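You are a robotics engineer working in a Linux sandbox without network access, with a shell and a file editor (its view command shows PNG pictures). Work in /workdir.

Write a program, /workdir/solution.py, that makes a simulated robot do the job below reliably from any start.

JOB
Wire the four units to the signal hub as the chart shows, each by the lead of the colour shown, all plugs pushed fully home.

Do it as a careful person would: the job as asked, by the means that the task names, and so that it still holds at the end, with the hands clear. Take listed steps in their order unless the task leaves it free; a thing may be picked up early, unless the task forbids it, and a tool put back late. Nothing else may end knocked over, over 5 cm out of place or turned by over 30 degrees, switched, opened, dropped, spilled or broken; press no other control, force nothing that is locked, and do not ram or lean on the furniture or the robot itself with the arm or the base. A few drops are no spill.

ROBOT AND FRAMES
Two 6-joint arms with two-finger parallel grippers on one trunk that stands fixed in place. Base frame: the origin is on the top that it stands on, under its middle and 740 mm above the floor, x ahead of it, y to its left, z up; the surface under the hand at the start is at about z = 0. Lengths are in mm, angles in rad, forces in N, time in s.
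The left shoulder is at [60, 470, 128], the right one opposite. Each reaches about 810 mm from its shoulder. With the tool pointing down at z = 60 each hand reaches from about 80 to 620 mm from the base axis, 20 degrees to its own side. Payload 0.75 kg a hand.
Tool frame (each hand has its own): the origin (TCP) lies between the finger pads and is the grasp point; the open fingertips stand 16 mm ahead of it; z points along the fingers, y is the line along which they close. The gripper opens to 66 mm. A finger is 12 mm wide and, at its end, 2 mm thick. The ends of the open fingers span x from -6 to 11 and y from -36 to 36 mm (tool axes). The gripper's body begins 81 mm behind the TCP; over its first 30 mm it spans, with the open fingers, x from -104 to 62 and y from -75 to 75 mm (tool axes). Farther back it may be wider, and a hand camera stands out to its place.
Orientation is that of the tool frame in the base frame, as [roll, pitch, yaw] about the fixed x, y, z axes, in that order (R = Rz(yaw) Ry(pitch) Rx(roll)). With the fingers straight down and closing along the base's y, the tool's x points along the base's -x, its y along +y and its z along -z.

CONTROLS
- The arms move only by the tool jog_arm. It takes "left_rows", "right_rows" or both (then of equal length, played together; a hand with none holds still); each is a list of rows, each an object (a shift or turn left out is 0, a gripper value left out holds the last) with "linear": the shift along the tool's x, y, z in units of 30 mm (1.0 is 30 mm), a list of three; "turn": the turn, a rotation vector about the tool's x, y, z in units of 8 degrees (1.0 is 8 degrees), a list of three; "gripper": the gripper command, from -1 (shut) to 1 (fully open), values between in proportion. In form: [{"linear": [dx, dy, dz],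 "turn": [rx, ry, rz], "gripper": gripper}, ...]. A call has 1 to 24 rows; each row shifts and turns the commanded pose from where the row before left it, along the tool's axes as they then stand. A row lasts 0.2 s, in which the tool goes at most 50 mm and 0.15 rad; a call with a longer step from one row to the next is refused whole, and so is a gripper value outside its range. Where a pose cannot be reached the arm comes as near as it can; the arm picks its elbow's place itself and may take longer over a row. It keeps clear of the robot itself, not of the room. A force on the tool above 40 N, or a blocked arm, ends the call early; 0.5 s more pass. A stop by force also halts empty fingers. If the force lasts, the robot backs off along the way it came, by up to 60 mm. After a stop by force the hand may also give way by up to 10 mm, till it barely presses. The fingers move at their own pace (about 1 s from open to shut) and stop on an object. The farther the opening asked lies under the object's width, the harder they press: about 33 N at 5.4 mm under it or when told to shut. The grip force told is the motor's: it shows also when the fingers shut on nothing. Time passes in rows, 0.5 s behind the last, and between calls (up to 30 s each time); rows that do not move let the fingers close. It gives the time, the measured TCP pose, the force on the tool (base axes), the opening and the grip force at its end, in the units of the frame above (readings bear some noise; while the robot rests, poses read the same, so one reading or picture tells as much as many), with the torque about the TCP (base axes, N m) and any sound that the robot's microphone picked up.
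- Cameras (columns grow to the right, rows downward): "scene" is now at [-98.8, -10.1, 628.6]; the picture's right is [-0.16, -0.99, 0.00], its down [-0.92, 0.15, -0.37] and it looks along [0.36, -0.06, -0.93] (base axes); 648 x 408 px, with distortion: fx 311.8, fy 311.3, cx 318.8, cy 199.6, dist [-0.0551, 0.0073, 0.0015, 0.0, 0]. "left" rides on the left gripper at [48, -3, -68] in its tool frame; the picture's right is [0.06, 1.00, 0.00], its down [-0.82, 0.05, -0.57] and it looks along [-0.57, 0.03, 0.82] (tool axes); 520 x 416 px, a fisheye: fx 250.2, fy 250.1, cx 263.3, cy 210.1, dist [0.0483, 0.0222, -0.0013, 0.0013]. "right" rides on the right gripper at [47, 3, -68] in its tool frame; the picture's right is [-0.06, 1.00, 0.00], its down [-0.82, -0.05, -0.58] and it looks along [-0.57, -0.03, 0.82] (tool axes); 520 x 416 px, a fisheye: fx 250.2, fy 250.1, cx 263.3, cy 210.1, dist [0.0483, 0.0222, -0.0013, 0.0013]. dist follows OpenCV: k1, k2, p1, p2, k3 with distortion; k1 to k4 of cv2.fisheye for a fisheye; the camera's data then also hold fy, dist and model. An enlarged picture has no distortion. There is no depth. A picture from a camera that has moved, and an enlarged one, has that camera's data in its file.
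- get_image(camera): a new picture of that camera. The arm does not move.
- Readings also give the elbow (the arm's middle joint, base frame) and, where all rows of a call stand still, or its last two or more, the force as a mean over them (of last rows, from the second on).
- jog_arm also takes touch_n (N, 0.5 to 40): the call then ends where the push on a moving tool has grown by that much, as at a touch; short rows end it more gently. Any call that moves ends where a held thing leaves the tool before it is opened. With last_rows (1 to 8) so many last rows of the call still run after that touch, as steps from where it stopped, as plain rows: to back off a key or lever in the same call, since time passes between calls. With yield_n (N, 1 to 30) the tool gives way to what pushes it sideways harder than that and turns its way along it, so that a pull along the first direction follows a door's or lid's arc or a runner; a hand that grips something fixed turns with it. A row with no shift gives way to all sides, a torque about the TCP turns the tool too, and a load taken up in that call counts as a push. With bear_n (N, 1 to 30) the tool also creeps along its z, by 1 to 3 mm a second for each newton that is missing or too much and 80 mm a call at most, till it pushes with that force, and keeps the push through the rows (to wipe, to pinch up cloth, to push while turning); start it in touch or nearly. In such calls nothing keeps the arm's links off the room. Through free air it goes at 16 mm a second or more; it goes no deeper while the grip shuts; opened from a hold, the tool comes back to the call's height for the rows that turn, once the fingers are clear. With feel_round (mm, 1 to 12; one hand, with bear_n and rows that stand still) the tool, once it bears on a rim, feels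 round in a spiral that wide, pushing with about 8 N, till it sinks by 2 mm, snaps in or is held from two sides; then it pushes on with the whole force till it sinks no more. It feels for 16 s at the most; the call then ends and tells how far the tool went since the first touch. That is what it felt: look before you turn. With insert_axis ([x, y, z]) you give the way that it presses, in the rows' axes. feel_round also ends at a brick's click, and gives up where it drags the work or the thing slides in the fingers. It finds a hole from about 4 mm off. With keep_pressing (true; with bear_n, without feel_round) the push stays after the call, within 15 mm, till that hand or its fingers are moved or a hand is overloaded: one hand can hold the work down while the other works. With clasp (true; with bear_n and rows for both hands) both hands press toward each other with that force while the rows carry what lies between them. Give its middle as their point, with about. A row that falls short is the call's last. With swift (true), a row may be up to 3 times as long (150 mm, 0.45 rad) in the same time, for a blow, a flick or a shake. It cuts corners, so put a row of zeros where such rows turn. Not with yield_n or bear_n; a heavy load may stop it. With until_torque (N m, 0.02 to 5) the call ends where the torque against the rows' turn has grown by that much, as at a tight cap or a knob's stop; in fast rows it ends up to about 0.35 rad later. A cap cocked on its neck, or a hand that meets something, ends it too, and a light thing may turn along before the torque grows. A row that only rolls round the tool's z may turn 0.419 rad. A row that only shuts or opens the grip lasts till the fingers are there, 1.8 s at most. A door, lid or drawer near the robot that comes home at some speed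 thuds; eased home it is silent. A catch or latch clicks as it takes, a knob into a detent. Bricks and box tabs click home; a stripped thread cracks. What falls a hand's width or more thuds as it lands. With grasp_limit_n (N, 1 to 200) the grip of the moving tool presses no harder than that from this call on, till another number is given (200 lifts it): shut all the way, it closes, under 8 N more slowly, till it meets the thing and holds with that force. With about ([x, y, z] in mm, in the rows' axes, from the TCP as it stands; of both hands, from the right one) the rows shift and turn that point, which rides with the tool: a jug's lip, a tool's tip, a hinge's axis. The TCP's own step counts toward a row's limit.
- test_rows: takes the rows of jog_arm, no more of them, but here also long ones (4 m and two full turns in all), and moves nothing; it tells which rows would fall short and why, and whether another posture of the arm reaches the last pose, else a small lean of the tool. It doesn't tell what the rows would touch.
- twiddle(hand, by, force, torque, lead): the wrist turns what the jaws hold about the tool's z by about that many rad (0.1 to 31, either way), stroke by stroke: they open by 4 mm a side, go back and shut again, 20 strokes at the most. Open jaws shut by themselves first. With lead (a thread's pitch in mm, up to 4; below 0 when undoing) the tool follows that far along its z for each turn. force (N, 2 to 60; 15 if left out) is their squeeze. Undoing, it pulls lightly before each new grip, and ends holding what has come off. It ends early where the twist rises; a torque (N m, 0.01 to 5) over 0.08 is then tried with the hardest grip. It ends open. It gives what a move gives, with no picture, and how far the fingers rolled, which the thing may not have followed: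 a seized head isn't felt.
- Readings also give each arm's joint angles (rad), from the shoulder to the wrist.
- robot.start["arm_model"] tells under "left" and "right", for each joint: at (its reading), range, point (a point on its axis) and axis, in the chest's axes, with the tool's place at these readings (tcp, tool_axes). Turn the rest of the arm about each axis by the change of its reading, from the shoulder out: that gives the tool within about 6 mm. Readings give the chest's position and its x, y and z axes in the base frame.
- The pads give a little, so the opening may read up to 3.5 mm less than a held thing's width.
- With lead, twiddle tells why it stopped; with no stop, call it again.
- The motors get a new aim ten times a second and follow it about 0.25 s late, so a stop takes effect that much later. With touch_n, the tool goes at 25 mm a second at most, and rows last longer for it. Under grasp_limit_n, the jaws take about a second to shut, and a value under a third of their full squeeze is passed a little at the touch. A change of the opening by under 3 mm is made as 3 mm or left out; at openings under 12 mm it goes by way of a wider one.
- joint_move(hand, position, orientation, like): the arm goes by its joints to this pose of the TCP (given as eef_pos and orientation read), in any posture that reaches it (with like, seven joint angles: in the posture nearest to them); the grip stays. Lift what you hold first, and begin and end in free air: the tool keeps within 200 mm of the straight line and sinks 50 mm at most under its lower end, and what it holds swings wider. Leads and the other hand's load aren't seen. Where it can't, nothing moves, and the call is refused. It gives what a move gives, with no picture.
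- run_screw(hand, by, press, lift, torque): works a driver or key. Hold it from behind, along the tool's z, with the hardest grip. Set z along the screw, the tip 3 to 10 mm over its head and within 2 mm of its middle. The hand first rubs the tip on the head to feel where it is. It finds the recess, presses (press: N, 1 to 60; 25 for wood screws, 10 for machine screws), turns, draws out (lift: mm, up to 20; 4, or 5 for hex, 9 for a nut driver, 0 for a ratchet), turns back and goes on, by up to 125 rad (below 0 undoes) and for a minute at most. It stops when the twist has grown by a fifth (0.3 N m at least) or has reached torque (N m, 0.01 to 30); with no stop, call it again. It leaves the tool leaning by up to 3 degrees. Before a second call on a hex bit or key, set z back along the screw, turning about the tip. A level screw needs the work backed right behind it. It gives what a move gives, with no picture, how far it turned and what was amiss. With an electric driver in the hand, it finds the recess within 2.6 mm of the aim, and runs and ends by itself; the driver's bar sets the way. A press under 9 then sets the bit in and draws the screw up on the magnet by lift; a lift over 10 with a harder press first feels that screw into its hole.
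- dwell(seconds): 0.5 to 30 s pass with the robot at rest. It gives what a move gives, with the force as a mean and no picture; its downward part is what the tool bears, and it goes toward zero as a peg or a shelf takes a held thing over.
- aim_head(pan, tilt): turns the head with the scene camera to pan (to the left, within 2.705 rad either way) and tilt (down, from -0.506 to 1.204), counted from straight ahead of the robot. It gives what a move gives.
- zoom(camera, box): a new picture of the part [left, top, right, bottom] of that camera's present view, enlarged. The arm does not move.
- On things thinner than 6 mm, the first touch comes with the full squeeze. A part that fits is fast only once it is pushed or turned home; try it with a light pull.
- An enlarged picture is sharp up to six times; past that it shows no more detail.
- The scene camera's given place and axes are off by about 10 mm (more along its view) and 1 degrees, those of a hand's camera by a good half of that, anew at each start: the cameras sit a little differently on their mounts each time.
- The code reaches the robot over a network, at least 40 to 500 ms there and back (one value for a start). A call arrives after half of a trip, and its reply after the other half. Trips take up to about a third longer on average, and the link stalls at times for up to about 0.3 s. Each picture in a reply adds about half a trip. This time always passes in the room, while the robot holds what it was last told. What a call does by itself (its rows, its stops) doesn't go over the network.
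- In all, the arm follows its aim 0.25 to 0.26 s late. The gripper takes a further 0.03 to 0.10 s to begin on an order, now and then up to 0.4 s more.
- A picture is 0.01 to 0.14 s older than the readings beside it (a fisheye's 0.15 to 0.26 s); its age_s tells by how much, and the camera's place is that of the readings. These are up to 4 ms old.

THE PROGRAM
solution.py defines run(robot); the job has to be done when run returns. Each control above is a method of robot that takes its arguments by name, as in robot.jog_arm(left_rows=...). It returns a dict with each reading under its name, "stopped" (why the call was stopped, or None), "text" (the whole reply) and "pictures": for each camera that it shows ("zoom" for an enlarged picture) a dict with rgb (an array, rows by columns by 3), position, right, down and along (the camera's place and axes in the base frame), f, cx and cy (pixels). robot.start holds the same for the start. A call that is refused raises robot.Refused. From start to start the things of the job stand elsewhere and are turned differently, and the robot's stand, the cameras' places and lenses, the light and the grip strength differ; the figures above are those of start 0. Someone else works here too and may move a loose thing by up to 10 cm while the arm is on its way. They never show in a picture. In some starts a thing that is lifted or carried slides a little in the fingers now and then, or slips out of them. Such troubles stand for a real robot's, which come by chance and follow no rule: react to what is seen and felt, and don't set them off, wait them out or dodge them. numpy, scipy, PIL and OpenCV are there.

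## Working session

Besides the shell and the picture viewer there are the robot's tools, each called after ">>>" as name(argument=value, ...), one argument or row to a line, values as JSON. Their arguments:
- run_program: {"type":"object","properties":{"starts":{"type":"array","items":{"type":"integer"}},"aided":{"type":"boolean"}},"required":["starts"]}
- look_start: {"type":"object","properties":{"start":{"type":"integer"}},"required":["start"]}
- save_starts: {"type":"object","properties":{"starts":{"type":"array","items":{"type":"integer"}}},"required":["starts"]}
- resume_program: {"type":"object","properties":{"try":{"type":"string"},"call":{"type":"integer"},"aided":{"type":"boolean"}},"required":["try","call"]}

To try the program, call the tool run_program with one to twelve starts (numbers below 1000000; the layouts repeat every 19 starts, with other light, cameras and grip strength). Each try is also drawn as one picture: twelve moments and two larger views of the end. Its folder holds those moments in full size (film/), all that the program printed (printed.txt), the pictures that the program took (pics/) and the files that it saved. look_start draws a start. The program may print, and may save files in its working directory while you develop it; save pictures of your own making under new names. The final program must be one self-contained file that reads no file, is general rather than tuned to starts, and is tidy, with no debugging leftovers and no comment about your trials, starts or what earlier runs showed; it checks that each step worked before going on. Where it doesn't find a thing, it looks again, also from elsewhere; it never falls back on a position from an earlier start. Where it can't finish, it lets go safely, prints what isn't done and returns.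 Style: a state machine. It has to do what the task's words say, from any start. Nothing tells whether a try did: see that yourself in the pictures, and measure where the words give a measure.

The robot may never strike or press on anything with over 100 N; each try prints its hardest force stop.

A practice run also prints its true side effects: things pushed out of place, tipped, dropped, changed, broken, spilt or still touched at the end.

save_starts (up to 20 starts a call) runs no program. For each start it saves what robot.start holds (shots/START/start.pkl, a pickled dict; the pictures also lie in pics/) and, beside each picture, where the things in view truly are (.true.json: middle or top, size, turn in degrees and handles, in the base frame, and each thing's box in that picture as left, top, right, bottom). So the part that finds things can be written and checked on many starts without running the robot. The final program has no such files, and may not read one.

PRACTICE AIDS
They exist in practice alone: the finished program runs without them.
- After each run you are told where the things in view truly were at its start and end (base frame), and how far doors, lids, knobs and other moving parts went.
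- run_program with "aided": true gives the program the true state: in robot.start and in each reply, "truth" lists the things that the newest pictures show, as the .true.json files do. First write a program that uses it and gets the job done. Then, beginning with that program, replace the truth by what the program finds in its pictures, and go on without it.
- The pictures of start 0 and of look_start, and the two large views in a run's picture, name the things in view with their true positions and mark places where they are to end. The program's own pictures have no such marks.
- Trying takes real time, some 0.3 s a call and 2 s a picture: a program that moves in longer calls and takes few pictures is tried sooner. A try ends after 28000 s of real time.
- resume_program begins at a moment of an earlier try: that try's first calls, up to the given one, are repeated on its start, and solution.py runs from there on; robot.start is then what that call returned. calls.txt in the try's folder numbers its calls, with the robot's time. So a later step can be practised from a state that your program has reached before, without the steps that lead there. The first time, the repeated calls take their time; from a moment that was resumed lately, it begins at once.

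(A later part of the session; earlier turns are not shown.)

View /workdir/tmp/m.png

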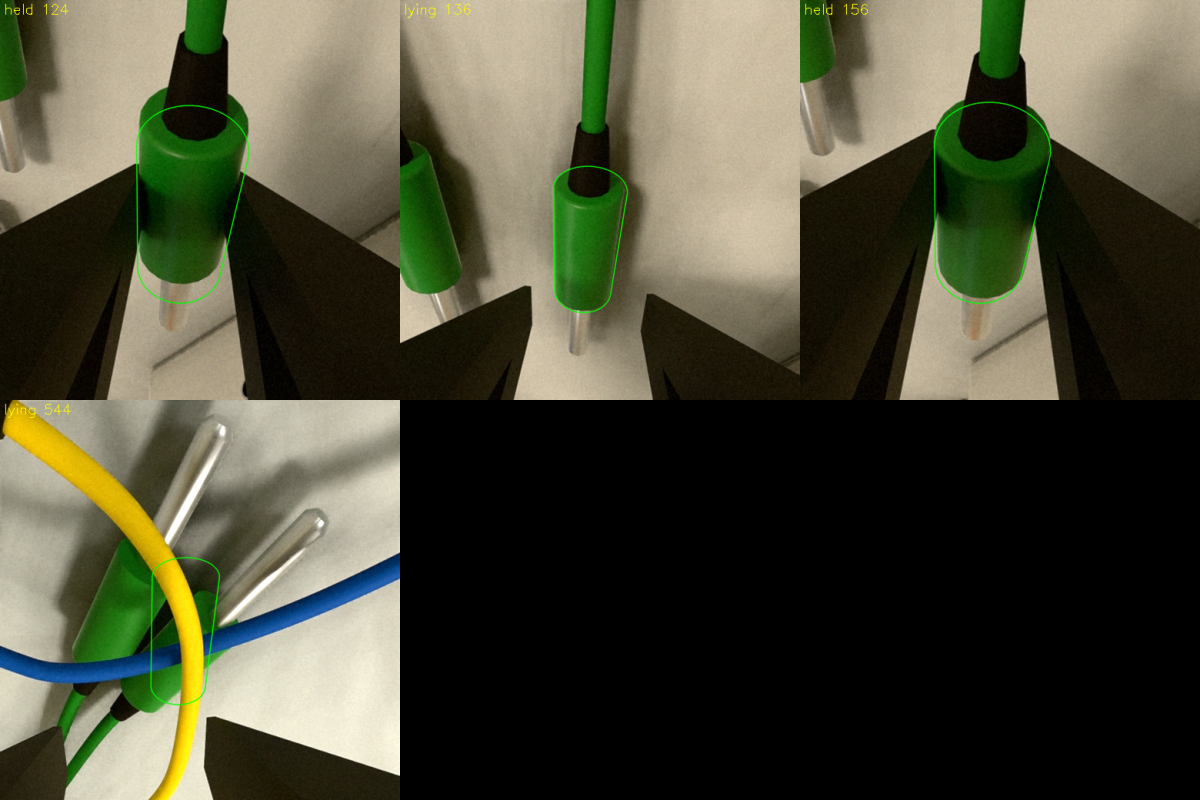

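```bash
cd /workdir && wc -l src/*.py && cat src/a_head.py src/b_geom.py src/c_rig.py
```

```text
   32 src/a_head.py
  141 src/b_geom.py
  167 src/c_rig.py
  256 src/d_plug.py
  175 src/e_arm.py
  101 src/f_cal.py
  150 src/g_plan.py
  115 src/h_job.py
  198 src/i_steps.py
 1335 total
"""Wire four units to the signal hub as the chart shows.

Lengths are in mm and angles in rad unless a name says otherwise; places are in the base frame.
"""
import copy
import itertools
from collections import Counter
from dataclasses import dataclass

import cv2
import numpy as np
from scipy.optimize import least_squares, linear_sum_assignment
from scipy.spatial.transform import Rotation

# A plug: pin, coloured handle, black boot. Its place is the middle of the handle.
HANDLE_RADIUS = 7.5
HANDLE_LENGTH = 32.0
PIN_RADIUS = 3.2
PIN_LENGTH = 30.0
BOOT_RADIUS = 4.3
BOOT_LENGTH = 12.0
TIP_AHEAD = HANDLE_LENGTH / 2 + PIN_LENGTH
HUES = {"red": 4.0, "yellow": 48.0, "green": 124.0, "blue": 214.0}

# The boxes of the rig, each with its sockets in the face that looks at the robot.
SOCKET_HEIGHT = 34.0
SOCKET_RADIUS = 3.75
HUB_PITCH = 46.0

UP = np.array([0.0, 0.0, 1.0])
SIDE = {"left": 1.0, "right": -1.0}


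# ---------------------------------------------------------------- geometry

def unit(v):
    return np.asarray(v, float) / np.linalg.norm(v)


def turn(axis, angle):
    """Rotation matrix about a unit axis."""
    x, y, z = axis
    k = np.array([[0.0, -z, y], [z, 0.0, -x], [-y, x, 0.0]])
    return np.eye(3) + np.sin(angle) * k + (1.0 - np.cos(angle)) * k @ k


def rotvec(matrix):
    return Rotation.from_matrix(matrix).as_rotvec()


def from_rotvec(vector):
    return Rotation.from_rotvec(vector).as_matrix()


def direction(yaw, pitch=0.0):
    return np.array([np.cos(yaw) * np.cos(pitch), np.sin(yaw) * np.cos(pitch), np.sin(pitch)])


def yaw_of(v):
    return float(np.arctan2(v[1], v[0]))


def wrap(angle):
    return (angle + np.pi) % (2 * np.pi) - np.pi


def frame(first, second):
    """Axes (columns) whose x lies along the first vector and whose y lies towards the second."""
    third = unit(np.cross(first, second))
    return np.c_[unit(first), np.cross(third, unit(first)), third]


class Pose:
    """A place with axes."""

    def __init__(self, p=(0.0, 0.0, 0.0), R=np.eye(3)):
        self.p, self.R = np.array(p, float), R

    def point(self, local):
        return self.p + np.asarray(local) @ self.R.T

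    def local(self, point):
        return (point - self.p) @ self.R

    def shifted(self, shift):
        return Pose(self.p + shift, self.R)

    def times(self, other):
        return Pose(self.point(other.p), self.R @ other.R)

    def inverse(self):
        return Pose(-self.p @ self.R, self.R.T)


def nudge(six):
    """The small move given by a shift and a rotation vector."""
    return Pose(six[:3], from_rotvec(six[3:]))


def hand_pose(place, yaw=0.0, tilt=0.0, roll=0.0):
    """Fingers down, with the camera behind them as seen along the yaw; tilt swings the fingers forward."""
    return Pose(place, Rotation.from_euler("ZXY", [yaw, roll, np.pi - tilt]).as_matrix())


class View(Pose):
    """A picture with its lens and its place."""

    def __init__(self, picture):
        axes = np.c_[picture["right"], picture["down"], picture["along"]]
        super().__init__(picture["position"], Rotation.from_matrix(axes).as_matrix())
        self.rgb = picture["rgb"]
        self.size = np.array(self.rgb.shape[1::-1])
        self.focal = np.array([picture["f"], picture.get("fy", picture["f"])])
        self.centre = np.array([picture["cx"], picture["cy"]])
        self.fisheye = picture.get("model") == "fisheye"
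        self.dist = np.array(picture.get("dist", np.zeros(5)), float)

    def placed(self, pose):
        """The same picture, taken as seen from another place."""
        view = copy.copy(self)
        view.p, view.R = pose.p, pose.R
        return view

    def project(self, points):
        local = self.local(np.reshape(points, (-1, 3)))
        k = self.dist
        if self.fisheye:
            r = np.hypot(local[:, 0], local[:, 1]) + 1e-9
            t = np.arctan2(r, local[:, 2])
            flat = local[:, :2] * (t * np.polyval([*k[::-1], 1.0], t * t) / r)[:, None]
        else:
            flat = local[:, :2] / np.maximum(local[:, 2:], 1e-3)
            if k.any():
                x, y = flat.T
                r2 = x * x + y * y
                radial = 1 + r2 * (k[0] + r2 * (k[1] + r2 * k[4]))
                flat = np.c_[x * radial + 2 * k[2] * x * y + k[3] * (r2 + 2 * x * x),
                             y * radial + 2 * k[3] * x * y + k[2] * (r2 + 2 * y * y)]
        return flat * self.focal + self.centre

    def rays(self, pixels):
        pixels = np.asarray(pixels, float).reshape(-1, 1, 2)
        lens = np.array([[self.focal[0], 0, self.centre[0]], [0, self.focal[1], self.centre[1]], [0, 0, 1]])
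        undistort = cv2.fisheye.undistortPoints if self.fisheye else cv2.undistortPoints
        rays = np.c_[undistort(pixels, lens, self.dist).reshape(-1, 2), np.ones(len(pixels))]
        return rays / np.linalg.norm(rays, axis=1)[:, None] @ self.R.T

    def on_plane(self, pixels, point, normal=UP):
        rays = self.rays(pixels)
        return self.p + rays * ((np.asarray(point) - self.p) @ normal / (rays @ normal))[:, None]

    def scale(self, point):
        """Pixels to the millimetre at a point."""
        return self.focal[0] / max(self.local(point)[2], 1.0)

    def shows(self, pixels, margin=0.0):
        return np.all((pixels >= margin) & (pixels <= self.size - 1 - margin), axis=-1)

    def box(self, points):
        """The part of the picture that holds the points, for an enlargement."""
        pixels = self.project(points)
        low = np.clip(np.floor(pixels.min(0)), 0, self.size - 24)
        high = np.clip(np.ceil(pixels.max(0)), low + 24, self.size)
        return [int(v) for v in (*low, *high)]

    def flatten(self, origin, right, down, shape):
        """The picture of a plane: pixel (row, column) shows origin + column * right + row * down."""
        rows, columns = np.mgrid[:shape[0], :shape[1]]
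        points = origin + columns[..., None] * right + rows[..., None] * down
        pixels = self.project(points).reshape(*shape, 2).astype(np.float32)
        image = cv2.remap(self.rgb, pixels, None, cv2.INTER_LINEAR, borderMode=cv2.BORDER_REPLICATE)
        return image, self.shows(pixels)


# ---------------------------------------------------------------- seeing the rig and the chart

def disc(radius):
    size = 2 * max(int(round(radius)), 1) + 1
    return cv2.getStructuringElement(cv2.MORPH_ELLIPSE, (size, size))


def smooth(rgb, sigma=0.8):
    return cv2.GaussianBlur(rgb.astype(np.float32), (0, 0), sigma)


def darkness(rgb, reach):
    """How much darker than its surroundings each pixel is (0 to 1), for marks up to `reach` pixels wide."""
    value = smooth(rgb, 0.7).max(2)
    size = int(reach) | 1
    ground = cv2.morphologyEx(cv2.GaussianBlur(value, (0, 0), 1.0), cv2.MORPH_CLOSE, np.ones((size, size)))
    return np.clip(1.0 - value / np.maximum(ground, 1.0), 0.0, 1.0)


def colour_mask(rgb, colour):
    hsv = cv2.cvtColor(smooth(rgb), cv2.COLOR_RGB2HSV)
    off = np.abs((hsv[..., 0] - HUES[colour] + 180) % 360 - 180)
    return (off < (22 if colour in ("red", "yellow") else 38)) & (hsv[..., 1] > 0.5) & (hsv[..., 1] * hsv[..., 2] > 16)


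def dark_spots(rgb, smallest, largest):
    """Solid dark ovals on a pale ground, as (pixel, long diameter, short diameter)."""
    dark = darkness(rgb, 1.6 * largest + 3)
    colours = smooth(rgb)
    count, labels, stats, _ = cv2.connectedComponentsWithStats((dark > 0.42).astype(np.uint8))
    spots = []
    for i in range(1, count):
        x, y, w, h, area = stats[i]
        if area < 6 or max(w, h) > 1.3 * largest or min(x, y) < 3:
            continue
        if x + w > rgb.shape[1] - 3 or y + h > rgb.shape[0] - 3:
            continue
        window = np.s_[y - 3:y + h + 3, x - 3:x + w + 3]
        blob = (labels[window] == i).astype(np.uint8)
        moments = cv2.moments(blob, True)
        spread = np.array([[moments["mu20"], moments["mu11"]], [moments["mu11"], moments["mu02"]]]) / area
        short, long = 4 * np.sqrt(np.linalg.eigvalsh(spread) + 1 / 12)
        fill = area / (np.pi * short * long / 4)
        rim = colours[window][(cv2.dilate(blob, disc(3)) > 0) & (cv2.dilate(blob, disc(1)) == 0)]
        tint = np.percentile(np.ptp(rim, axis=1) / (rim.max(1) + 1), 90)
        if smallest <= long <= largest and short > 0.3 * long and fill > 0.93 and tint < 0.42:
            near = cv2.dilate(blob, disc(1)) * np.clip(dark[window] - 0.15, 0, None)
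            weighted = cv2.moments(near.astype(np.float32))
            pixel = np.array([weighted["m10"], weighted["m01"]]) / weighted["m00"] + [x - 3, y - 3]
            spots.append((pixel, long, short))
    return spots


def socket_candidates(view):
    """Places of the socket-like spots in a picture taken from above."""
    level = [0.0, 0.0, SOCKET_HEIGHT]
    size = 2 * SOCKET_RADIUS * view.scale(view.on_plane(view.size / 2, level)[0])
    found = []
    for pixel, long, _ in dark_spots(view.rgb, 0.6 * size, 1.7 * size):
        place = view.on_plane(pixel, level)[0]
        if 0.75 < long / view.scale(place) / (2 * SOCKET_RADIUS) < 1.4:
            found.append(place)
    return found


def pick_sockets(candidates):
    """The hub's four sockets and the four units' in line with them, each from left to right, or None."""
    spots = []
    for place in candidates:
        if all(np.linalg.norm(place - other) > 4 for other in spots):
            spots.append(place)
    spots = np.array(sorted(spots, key=lambda s: -s[1])).reshape(-1, 3)
    for first, last in itertools.combinations(spots, 2):
        if abs(np.linalg.norm(last - first) / (3 * HUB_PITCH) - 1) > 0.08:
            continue
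        gaps = np.linalg.norm(spots[None] - np.linspace(first, last, 4)[:, None], axis=2)
        if gaps.min(1).max() > 2.5:
            continue
        along = unit(last - first)
        offset = spots - (first + last) / 2
        aside = np.abs(offset @ np.cross(along, UP))
        in_line = (np.abs(offset @ along) > 2.5 * HUB_PITCH) & (aside < 25)
        if in_line.sum() >= 4:
            nearest = np.argsort(np.where(in_line, aside, np.inf))[:4]
            return spots[gaps.argmin(1)], spots[np.sort(nearest)]
    return None


def lettering(dark):
    """The ink of one line of print, cut to its bounds and brought to a standard size."""
    columns = np.flatnonzero((dark > 0.4).any(0))
    rows = np.flatnonzero((dark > 0.4).any(1))
    if len(columns) < 4 or len(rows) < 4:
        return None
    cut = dark[rows[0]:rows[-1] + 1, columns[0]:columns[-1] + 1]
    ink = cv2.GaussianBlur(cv2.resize(cut, (96, 24), interpolation=cv2.INTER_AREA), (0, 0), 1.0)
    return unit((ink - ink.mean()).ravel())


def socket_label(view, place, inward, half_width):
    """The print over a socket."""
    right = np.cross(inward, UP)
    step = 0.25
    shape = (int(21 / step), int(2 * half_width / step))
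    image, _ = view.flatten(place - right * half_width + UP * 27, right * step, -UP * step, shape)
    dark = darkness(image, 6 / step)
    count, labels, stats, _ = cv2.connectedComponentsWithStats((dark > 0.4).astype(np.uint8))
    letters = [i for i in range(1, count) if stats[i, 3] * step > 4 and stats[i, 0] > 0 and stats[i, 1] > 0
               and stats[i, 0] + stats[i, 2] < shape[1]]
    return lettering(dark * cv2.dilate(np.isin(labels, letters).astype(np.uint8), disc(2)))


def chart_lines(rgb, allowed=None):
    """For each colour the two ends (left, right) of the chart's line, in pixels, or None."""
    lines = {}
    for colour in HUES:
        mask = colour_mask(rgb, colour)
        if allowed is not None:
            mask &= allowed
        count, labels, stats, _ = cv2.connectedComponentsWithStats(mask.astype(np.uint8))
        bars = [i for i in range(1, count) if stats[i, 2] > max(3 * stats[i, 3], 25)]
        if not bars:
            return None
        rows, columns = np.nonzero(labels == max(bars, key=lambda i: stats[i, 2]))
        ends = np.array([columns.min(), columns.max()], float)
        lines[colour] = np.c_[ends, np.polyval(np.polyfit(columns, rows, 1), ends)]
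    return lines


def chart_words(rgb):
    """For each colour the unit's name left of its line and the socket's letter right of it, or None."""
    lines = chart_lines(rgb)
    if lines is None:
        return None
    order = sorted(lines, key=lambda colour: lines[colour][:, 1].sum())
    length, pitch, room = 300, 110, 260
    square = [[x, pitch * (row + 1)] for row in range(len(order)) for x in (room, room + length)]
    warp, _ = cv2.findHomography(np.vstack([lines[colour] for colour in order]), np.array(square, float))
    if warp is None:
        return None
    sheet = cv2.warpPerspective(rgb, warp, (length + 2 * room, pitch * 5), borderMode=cv2.BORDER_REPLICATE)
    dark = darkness(sheet, 25)
    _, labels, stats, middles = cv2.connectedComponentsWithStats((dark > 0.4).astype(np.uint8))
    glyph = (stats[:, 3] > 0.2 * pitch) & (stats[:, 3] < 0.6 * pitch) & (stats[:, 4] > 0.25 * stats[:, 2] * stats[:, 3])
    words = {}
    for row, colour in enumerate(order):
        level = glyph & (np.abs(middles[:, 1] - pitch * (row + 0.85)) < 0.3 * pitch)
        name = np.flatnonzero(level & (middles[:, 0] < room - 10) & (middles[:, 0] > 0.12 * room))
        port = np.flatnonzero(level & (middles[:, 0] > room + length + 10) & (middles[:, 0] < length + 1.88 * room))
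        if len(name) == 0 or len(port) < 2:
            return None
        letter = [port[np.argmax(middles[port, 0])]]
        words[colour] = [lettering(dark * cv2.dilate(np.isin(labels, part).astype(np.uint8), disc(2)))
                         for part in (name, letter)]
    return words


def match_print(wanted, offered):
    """For each wanted print the index of the offered one that reads the same, or None if that is in doubt."""
    if any(ink is None for ink in (*wanted, *offered)):
        return None
    likeness = np.array(wanted) @ np.array(offered).T
    rows, columns = linear_sum_assignment(-likeness)
    sure = likeness[rows, columns].min() > 0.45 and np.array_equal(likeness.argmax(1), columns)
    return list(columns) if sure else None
```

```bash
cd /workdir && cat src/d_plug.py src/e_arm.py
```

```text
# ---------------------------------------------------------------- seeing plugs and sockets

@dataclass
class Plug:
    colour: str
    centre: np.ndarray
    axis: np.ndarray

    @property
    def tip(self):
        return self.centre + TIP_AHEAD * self.axis

    def carried(self, pose):
        return Plug(self.colour, pose.point(self.centre), pose.R @ self.axis)

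    def surface(self, back=-HANDLE_LENGTH / 2, front=HANDLE_LENGTH / 2, radius=HANDLE_RADIUS):
        """Points on the two rims of a cylinder round the plug's axis."""
        return np.vstack([ring(self.centre + along * self.axis, self.axis, radius) for along in (back, front)])


def ring(centre, axis, radius, count=48):
    angles = np.linspace(0, 2 * np.pi, count, endpoint=False)
    return centre + radius * np.c_[np.cos(angles), np.sin(angles)] @ frame(axis, [0.3, 0.1, 1.0])[:, 1:].T


class Outline:
    """The convex outline of some points in a picture."""

    def __init__(self, view, points):
        pixels = view.project(points)
        self.corners = pixels[cv2.convexHull(pixels.astype(np.float32), returnPoints=False)[:, 0]]
        self.sides = np.roll(self.corners, -1, axis=0) - self.corners
        self.lengths = np.linalg.norm(self.sides, axis=1)
        self.normals = self.sides[:, ::-1] * [1, -1] / self.lengths[:, None]

    def distance(self, pixels):
        """How far outside each pixel lies."""
        return (pixels @ self.normals.T - np.sum(self.normals * self.corners, axis=1)).max(1)

    def samples(self, count):
        """Evenly spread points with their outward normals."""
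        ends = np.cumsum(self.lengths)
        way = np.linspace(0, ends[-1], count, endpoint=False)
        side = np.searchsorted(ends, way, side="right")
        share = 1 - (ends[side] - way) / self.lengths[side]
        return self.corners[side] + share[:, None] * self.sides[side], self.normals[side]


def sample(image, pixels):
    pixels = np.asarray(pixels, np.float32)
    values = cv2.remap(image, pixels.reshape(len(pixels), -1, 2), None, cv2.INTER_LINEAR,
                       borderMode=cv2.BORDER_REPLICATE)
    return values.reshape(pixels.shape[:-1] + image.shape[2:])


def falling_edges(image, points, normals, reach):
    """Along each normal the place, within reach, where the image falls most."""
    gap = 3
    steps = np.arange(-int(reach) - gap, int(reach) + gap + 1)
    profiles = sample(image, points[:, None] + normals[:, None] * steps[:, None])
    fall = (profiles[:, :-2 * gap] - profiles[:, 2 * gap:]) * (1.0 - 0.4 * np.abs(steps[gap:-gap]) / reach)
    first = fall.argmax(1)
    window = np.take_along_axis(profiles, first[:, None] + np.arange(2 * gap + 1), axis=1)
    share = np.clip((window - window[:, -1:]) / np.maximum(window[:, :1] - window[:, -1:], 1e-3), 0, 1)
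    return points + normals * (steps[first] + share.sum(1) - 0.5)[:, None]


def fit_plug(view, guess, held=False):
    """The plug near the guess, from the outline of its handle, or None. If held, dark edges may be fingers."""
    colours = smooth(view.rgb)
    chroma = np.ptp(colours, axis=2)
    own = colour_mask(view.rgb, guess.colour).astype(np.float32)
    tint = chroma * cv2.dilate(own, disc(4))
    darkest = (0.3 if held else 0.08) * np.percentile(colours.min(2), 90)
    axes = frame(guess.axis, [0.3, 0.1, 1.0])

    def plug_at(x):
        return Plug(guess.colour, guess.centre + x[:3], unit(axes @ [1.0, *x[3:]]))

    x = np.zeros(5)
    for reach in (10.0, 5.0, 2.0, 0.8):
        plug = plug_at(x)
        scale = view.scale(plug.centre)
        points, normals = Outline(view, plug.surface()).samples(160)
        edges = falling_edges(tint, points, normals, max(reach * scale, 3.0))
        inner, outer = edges - 4 * normals, edges + 4 * normals
        boot = Outline(view, plug.surface(-HANDLE_LENGTH / 2 - BOOT_LENGTH, -HANDLE_LENGTH / 2, BOOT_RADIUS))
        good = (view.shows(outer, 1) & (sample(own, inner) > 0.5) & (sample(colours, outer).min(1) > darkest)
                & (sample(chroma, outer) < 0.5 * sample(chroma, inner)) & (boot.distance(points) > 0))
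        if good.sum() < 30:
            return None

        def misfit(x):
            off = Outline(view, plug_at(x).surface()).distance(edges[good]) / scale
            return np.r_[off / (0.06 * reach), x[:3] / 15.0, x[3:] / 0.4]

        x = least_squares(misfit, x, loss="cauchy" if reach < 6 else "soft_l1", x_scale=[1, 1, 1, 0.05, 0.05]).x
    plug = plug_at(x)
    close = np.abs(Outline(view, plug.surface()).distance(edges[good])) < max(0.2 * scale, 0.8)
    along = unit(np.diff(view.project([plug.centre, plug.tip]), axis=0)[0])
    facing = normals[good][close] @ np.array([along, along[::-1] * [1, -1]]).T
    every_side = min((facing > 0.4).sum(0).min(), (facing < -0.4).sum(0).min())
    log("fit", plug.colour, good.sum(), close.sum(), every_side, np.std(misfit(x)[:-5][close]) * 0.048)  # dev
    return plug if close.sum() >= 40 and every_side >= 3 else None


def boot_behind(view, plug):
    """Whether the black boot shows at the end of the handle that is taken for its back."""
    value = smooth(view.rgb).max(2)
    along = np.linspace(HANDLE_LENGTH / 2 + 6, HANDLE_LENGTH / 2 + BOOT_LENGTH - 2, 5)[:, None] * plug.axis
    back, front = (np.median(sample(value, view.project(plug.centre + way * along))) for way in (-1, 1))
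    return back < front


def fit_socket(view, guess, inward, plug=None):
    """The middle of the socket near the guess, in the plane of its face, with its seen radius, or None."""
    value = -smooth(view.rgb, 0.6).mean(2)
    axes = frame(inward, UP)
    scale = view.scale(guess)
    hidden = [] if plug is None else [Outline(view, plug.surface(0.0, TIP_AHEAD, PIN_RADIUS + 0.6)),
                                      Outline(view, plug.surface())]
    centre, radius = guess, SOCKET_RADIUS
    for reach in (3.0, 1.5, 0.6):
        points, normals = Outline(view, ring(centre, inward, radius)).samples(72)
        edges = falling_edges(value, points, normals, max(reach * scale, 3.0))
        inner, outer = edges - 3 * normals, edges + 3 * normals
        good = view.shows(outer, 1) & (sample(value, inner) > 0.55 * sample(value, outer))
        for outline in hidden:
            good &= outline.distance(inner) > 0
        if good.sum() < 20:
            return None
        flat = (view.on_plane(edges[good], guess, inward) - guess) @ axes[:, 1:]

        def misfit(x):
            return np.r_[(np.linalg.norm(flat - x[:2], axis=1) - x[2]) / (0.08 * reach), (x[2] - SOCKET_RADIUS) / 0.05]

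        fit = least_squares(misfit, [*((centre - guess) @ axes[:, 1:]), radius], loss="cauchy")
        centre, radius = guess + axes[:, 1:] @ fit.x[:2], fit.x[2]
    close = np.abs(fit.fun[:-1]) * 0.08 * reach < 0.2
    log("socket", good.sum(), close.sum(), radius)  # dev
    return (centre, radius) if close.sum() >= 20 and abs(radius - SOCKET_RADIUS) < 0.4 else None


def fingertip_rays(views, width):
    """The rays to the inner corners of both fingertips, from views in the tool's frame with differing grounds."""
    view = views[0]
    value = np.max([smooth(v.rgb, 0.7).max(2) / np.percentile(v.rgb.max(2), 80) for v in views], axis=0)
    black = (value < 0.5).astype(np.uint8)
    _, labels = cv2.connectedComponents(cv2.morphologyEx(black, cv2.MORPH_OPEN, disc(3)))
    corners = []
    for side in (-1, 1):
        inside = view.project([[3.0, side * (width / 2 + 5.0), z] for z in np.linspace(-25, 10, 8)])
        votes = np.bincount(labels[tuple(np.clip(inside, 0, view.size - 1).astype(int).T[::-1])], minlength=2)[1:]
        finger = black & cv2.dilate((labels == votes.argmax() + 1).astype(np.uint8), disc(3))
        rows, columns = np.nonzero(finger)
        if not votes.any() or len(rows) == 0:
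            return None
        best = np.argmin(0.7 * side * columns + rows)
        corners.append([columns[best] - 0.5 * side, rows[best] - 0.5])
    return view.rays(corners)


def fingertips(width):
    return np.array([[6.0, -width / 2, 16.0], [6.0, width / 2, 16.0]])


class TableMap:
    """What lies at one height in front of the rig, from above: row and column are x and y in mm from a corner."""

    SHAPE = (560, 1040)

    def __init__(self, views, rig, height):
        self.corner = np.array([-40.0, -520.0, height])
        self.rgb = np.zeros((*self.SHAPE, 3), np.uint8)
        self.seen = np.zeros(self.SHAPE, bool)
        for view in views:
            image, shown = view.flatten(self.corner, np.array([0.0, 1.0, 0.0]), np.array([1.0, 0.0, 0.0]), self.SHAPE)
            self.rgb[shown] = image[shown]
            self.seen |= shown
        rows, columns = np.mgrid[:self.SHAPE[0], :self.SHAPE[1]]
        self.seen &= rig.local(np.dstack([rows, columns, 0 * rows]) + self.corner)[..., 0] < 30
        colours = smooth(self.rgb, 0.6)
        value, chroma = colours.max(2), np.ptp(colours, axis=2)
        self.dark = np.clip(2.0 - value / (0.3 * np.median(value[self.seen])), 0, 1)
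        self.masks = {}
        for colour in HUES:
            mask = colour_mask(self.rgb, colour) & self.seen
            self.masks[colour] = (mask & (chroma > 0.45 * cv2.dilate(chroma * mask, disc(3)))).astype(np.float32)

    def pixels(self, points):
        return (np.asarray(points) - self.corner)[..., 1::-1]

    def on_map(self, view, point):
        """Where a point at another height appears."""
        return view.on_plane(view.project(point), self.corner)[0]

    def share(self, image, centres, yaws, along, across):
        """The mean of an image over a patch that lies at each of the centres, turned by each of the yaws."""
        u, v = (grid.ravel() for grid in np.meshgrid(along, across))
        cos, sin = np.cos(yaws)[:, None], np.sin(yaws)[:, None]
        patch = np.dstack([u * sin + v * cos, u * cos - v * sin])
        return sample(image, self.pixels(centres)[:, None, None] + patch).mean(2)

    def plugs(self, colour, known):
        """What looks like a plug of that colour away from the known places, the likeliest first."""
        mask = self.masks[colour]
        thick = cv2.GaussianBlur(mask, (0, 0), 4.0)
        found = []
        while thick.max() > 0.55 and len(found) < 8:
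            row, column = np.unravel_index(thick.argmax(), thick.shape)
            centre, yaw = self.corner + [row, column, 0], 0.0
            for shift, swing, count in ((12.0, np.pi, 36), (2.0, 0.2, 11)):
                steps = np.linspace(-shift, shift, 9)
                centres = centre + np.array([[x, y, 0.0] for x in steps for y in steps])
                yaws = yaw + np.linspace(-swing, swing, count)
                handle = self.share(mask, centres, yaws, np.linspace(-15, 15, 11), np.linspace(-6.5, 6.5, 6))
                beside = self.share(mask, centres, yaws, np.linspace(-15, 15, 7), [-11, -9.5, 9.5, 11])
                ends = self.share(mask, centres, yaws, [-22, -20, 20, 22], [-5, 0, 5])
                boot = self.share(self.dark, centres, yaws, [-26, -24, -22], [-2, 0, 2])
                score = handle - 0.5 * beside - 0.4 * ends + 0.4 * boot
                i, j = np.unravel_index(score.argmax(), score.shape)
                centre, yaw = centres[i], yaws[j]
            cv2.circle(thick, (int(column), int(row)), 10, 0.0, -1)
            ends = self.pixels([centre + way * 12 * direction(yaw) for way in (-1, 1)]).astype(int)
            cv2.line(thick, tuple(ends[0]), tuple(ends[1]), 0.0, 18)
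            found.append((score[i, j], Plug(colour, centre, direction(yaw))))
        found.sort(key=lambda entry: -entry[0])
        log("plugs", colour, [(round(float(s), 2), p.centre[:2].round().tolist(), round(np.degrees(yaw_of(p.axis)))) for s, p in found])  # dev
        plugs = []
        for score, plug in found:
            taken = [*known, *(other.centre for other in plugs)]
            if score > 0.8 and all(np.linalg.norm(plug.centre - place) > 12 for place in taken):
                plugs.append(plug)
        return plugs

    def depth_in(self, socket, inward, colour):
        """How deep the pin of a plug of that colour is in a socket, or None if no such plug shows there."""
        depths = np.arange(4.0, PIN_LENGTH + 4.0)
        centres, yaws = socket + (depths[:, None] - TIP_AHEAD) * inward, np.array([yaw_of(inward)])
        handle = self.share(self.masks[colour], centres, yaws, np.linspace(-16, 16, 17), [-5, -2, 2, 5])[:, 0]
        ends = self.share(self.masks[colour], centres, yaws, [-23, -21, 21, 23], [-5, -2, 2, 5])[:, 0]
        score = handle - 0.3 * ends
        return float(depths[score > score.max() - 0.02].mean()) if handle.max() > 0.55 else None

    def clutter(self, plugs, ignored=None):
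        """Where cables and these plugs lie, without one plug and the start of its cable."""
        things = np.max(list(self.masks.values()), axis=0)
        for plug in plugs:
            ends = self.pixels([plug.centre - 28 * plug.axis, plug.tip]).round().astype(int)
            cv2.line(things, tuple(ends[0]), tuple(ends[1]), 1.0, 8)
        if ignored is not None:
            body = self.pixels(ignored.surface(-30.0, TIP_AHEAD + 2, HANDLE_RADIUS + 2.5)).round().astype(np.int32)
            cv2.fillConvexPoly(things, cv2.convexHull(body), 0.0)
        return things


# ---------------------------------------------------------------- the arms

class Setback(Exception):
    """A step did not work out; the job goes on from a fresh look at the table."""


class Arm:
    """One arm with its gripper and camera.

    Poses are true ones: the offsets of the joints' readings and of the camera's mount are allowed for.
    The joints trail their aim, so `aim` and `q` (what is read) are kept apart.
    """

    JOINTS = [0, 1, 3, 4, 5, 6]
    STIFFNESS = np.array([125.0, 230.0, 230.0, 73.0, 100.0, 100.0]) * 1e3
    FULL_WIDTH = 66.0

    def __init__(self, robot, hand):
        self.robot, self.hand, self.side = robot, hand, SIDE[hand]
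        start = robot.start
        model = start["arm_model"][hand]
        chest = Pose(start["chest position"])
        self.home = np.array(model["at"])[self.JOINTS]
        self.limits = np.array(model["range"])[self.JOINTS]
        self.pivots = chest.point(np.array(model["point"])[self.JOINTS])
        self.axes = np.array([unit(model["axis"][joint]) for joint in self.JOINTS])
        self.tool = Pose(chest.point(model["tcp"]), Rotation.from_matrix(np.transpose(model["tool_axes"])).as_matrix())
        self.offsets = np.zeros(6)
        self.mount = Pose()
        self.take(start)
        self.aim = self.q.copy()
        lens = View(start["pictures"][hand])
        self.lens = lens.placed(self.read.inverse().times(lens))

    def take(self, reply):
        self.read = Pose(reply[f"{self.hand}_eef_pos"],
                         Rotation.from_euler("xyz", reply[f"{self.hand}_orientation"]).as_matrix())
        self.q = self.solve(self.read, np.array(reply[f"{self.hand}_joint angles"])[self.JOINTS])
        self.width = reply[f"{self.hand}_width"]
        self.force = np.array(reply[f"{self.hand}_wrist_force"])
        self.reply = reply

    @property
    def pose(self):
        return self.forward(self.q + self.offsets)

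    @property
    def camera(self):
        return self.pose.times(self.lens).times(self.mount)

    def chain(self, q):
        """The tool's pose, and the pivots and axes of the joints."""
        link, pivots, axes = Pose(), [], []
        for pivot, axis, angle in zip(self.pivots, self.axes, q - self.home):
            pivots.append(link.point(pivot))
            axes.append(link.R @ axis)
            spin = turn(axis, angle)
            link = link.times(Pose(pivot - spin @ pivot, spin))
        return link.times(self.tool), np.array(pivots), np.array(axes)

    def forward(self, q):
        return self.chain(q)[0]

    def solve(self, pose, q):
        q = np.array(q, float)
        for _ in range(60):
            tool, pivots, axes = self.chain(q)
            error = np.r_[pose.p - tool.p, rotvec(pose.R @ tool.R.T)]
            step = np.linalg.lstsq(np.vstack([np.cross(axes, tool.p - pivots).T, axes.T]), error, rcond=None)[0]
            q += step * min(1.0, 0.4 / (np.abs(step).max() + 1e-12))
            if np.abs(step).max() < 1e-5:
                break
        return q

    def joints_for(self, pose, spare=0.0):
        """The readings at which the tool is at a pose, or None if that leaves less than `spare` of the reach."""
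        wrist = pose.point(self.tool.local(self.pivots[4]))
        reach = np.linalg.norm(np.diff(self.pivots[[1, 2, 4]], axis=0), axis=1).sum()
        if np.linalg.norm(wrist - self.pivots[1]) > reach - 8.0 - spare:
            return None
        seed = self.home.copy()
        swing = wrap(yaw_of(wrist - self.pivots[1]) - yaw_of(self.pivots[4] - self.pivots[1]))
        seed[0] += swing * self.axes[0, 2]
        seed[5] += wrap(yaw_of(pose.R[:, 1]) - yaw_of(self.tool.R[:, 1]) - swing) * self.axes[5, 2]
        q = wrap(self.solve(pose, seed) - self.offsets)
        inside = np.all((q > self.limits[:, 0] + 0.03) & (q < self.limits[:, 1] - 0.03))
        return q if inside and np.linalg.norm(self.forward(q + self.offsets).p - pose.p) < 0.5 else None

    def headroom(self, pose, most):
        """How far, up to `most`, the tool can rise from a pose."""
        return next((rise for rise in np.linspace(most, 0, 6) if self.joints_for(pose.shifted(rise * UP)) is not None), 0)

    def target(self, pose):
        q = self.joints_for(pose)
        if q is None:
            raise Setback(f"the {self.hand} arm cannot reach {pose.p.round()}")
        return q

    def rows(self, start, end, step):
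        """Rows that take the tool on a straight line from one set of readings to another."""
        first, last = self.forward(start), self.forward(end)
        axes = [self.forward(q).R for q in np.linspace(start, end, 9)]
        swing = 8 * max(np.linalg.norm(rotvec(a.T @ b)) for a, b in zip(axes, axes[1:]))
        count = max(int(np.ceil(max(np.linalg.norm(last.p - first.p) / step, swing / 0.12))), 1)
        axes = [self.forward(q).R for q in np.linspace(start, end, count + 1)]
        return [{"linear": ((last.p - first.p) @ a / count / 30.0).tolist(),
                 "turn": (rotvec(a.T @ b) / np.radians(8.0)).tolist()} for a, b in zip(axes, axes[1:])]

    def jog(self, rows):
        """Play rows; False if the robot stopped them."""
        for first in range(0, len(rows), 24):
            self.take(self.robot.jog_arm(**{f"{self.hand}_rows": rows[first:first + 24]}))
            log_reply(self)  # dev
            if self.reply["stopped"]:
                self.aim = self.q.copy()
                return False
        return True

    def send(self, aim, step=30.0):
        rows = self.rows(self.aim, aim, step)
        self.aim = aim
        return self.jog(rows)

    def move(self, *poses, step=30.0):
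        """Go through poses in free air."""
        aims = [self.aim] + [self.target(pose) for pose in poses]
        rows = [row for start, end in zip(aims, aims[1:]) for row in self.rows(start, end, step)]
        self.aim = aims[-1]
        arrived = self.jog(rows)
        if not arrived or np.abs(self.aim - self.q).max() > 0.08:
            self.aim = self.q.copy()
            raise Setback(f"the {self.hand} arm was held up on its way")

    def lag(self, q):
        """How far the aim must lead before the joints start to turn up, and to turn down."""
        stretch = np.linalg.norm((self.forward(q).p - self.pivots[1])[:2])
        lift = 0.008 + 0.013 * np.clip((stretch - 330.0) / 200.0, 0.0, 1.3)
        return np.array([0.001, 0.007, 0.004, 0.002, 0.002, 0.0]), -np.array([0.001, lift, 0.005, 0.0, 0.002, 0.003])

    def step_to(self, pose, most=0.04):
        """One correction towards a pose, with the joints' lag allowed for."""
        target = self.target(pose)
        error, lead = target - self.q, self.aim - self.q
        up, down = self.lag(target)
        lead = np.where(error > 0.002, np.maximum(lead, up), np.where(error < -0.002, np.minimum(lead, down), lead))
        return self.send(target + np.clip(lead, -most, most), 15.0)

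    def settle(self, pose, within, point=(0.0, 0.0, 0.0), tries=8):
        """Correct until a point of the tool is that near its place; tells whether it is."""
        for count in range(tries + 1):
            miss = self.pose.point(point) - pose.point(point)
            close = np.all(np.abs(miss) < within) and np.linalg.norm(rotvec(self.pose.R @ pose.R.T)) < 0.025
            if close or count == tries or not self.step_to(pose):
                log("settle", count, miss)  # dev
                return close

    def give(self, force, point):
        """How far the aim must lead for the tool to push with a force at a point."""
        _, pivots, axes = self.chain(self.q + self.offsets)
        return np.cross(axes, point - pivots) @ force / self.STIFFNESS

    def grip(self, width):
        self.jog([{"gripper": 2.0 * width / self.FULL_WIDTH - 1.0}, {}, {}])

    def picture(self, box=None):
        """A picture of the hand's camera at rest, enlarged on a box if one is given."""
        self.take(self.robot.dwell(seconds=0.5))
        reply = self.robot.get_image(camera=self.hand) if box is None else self.robot.zoom(camera=self.hand, box=box)
        return View(next(iter(reply["pictures"].values()))).placed(self.camera)

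    def look(self, points):
        """An enlarged picture of some points."""
        return self.picture(self.lens.placed(self.camera).box(points))
```

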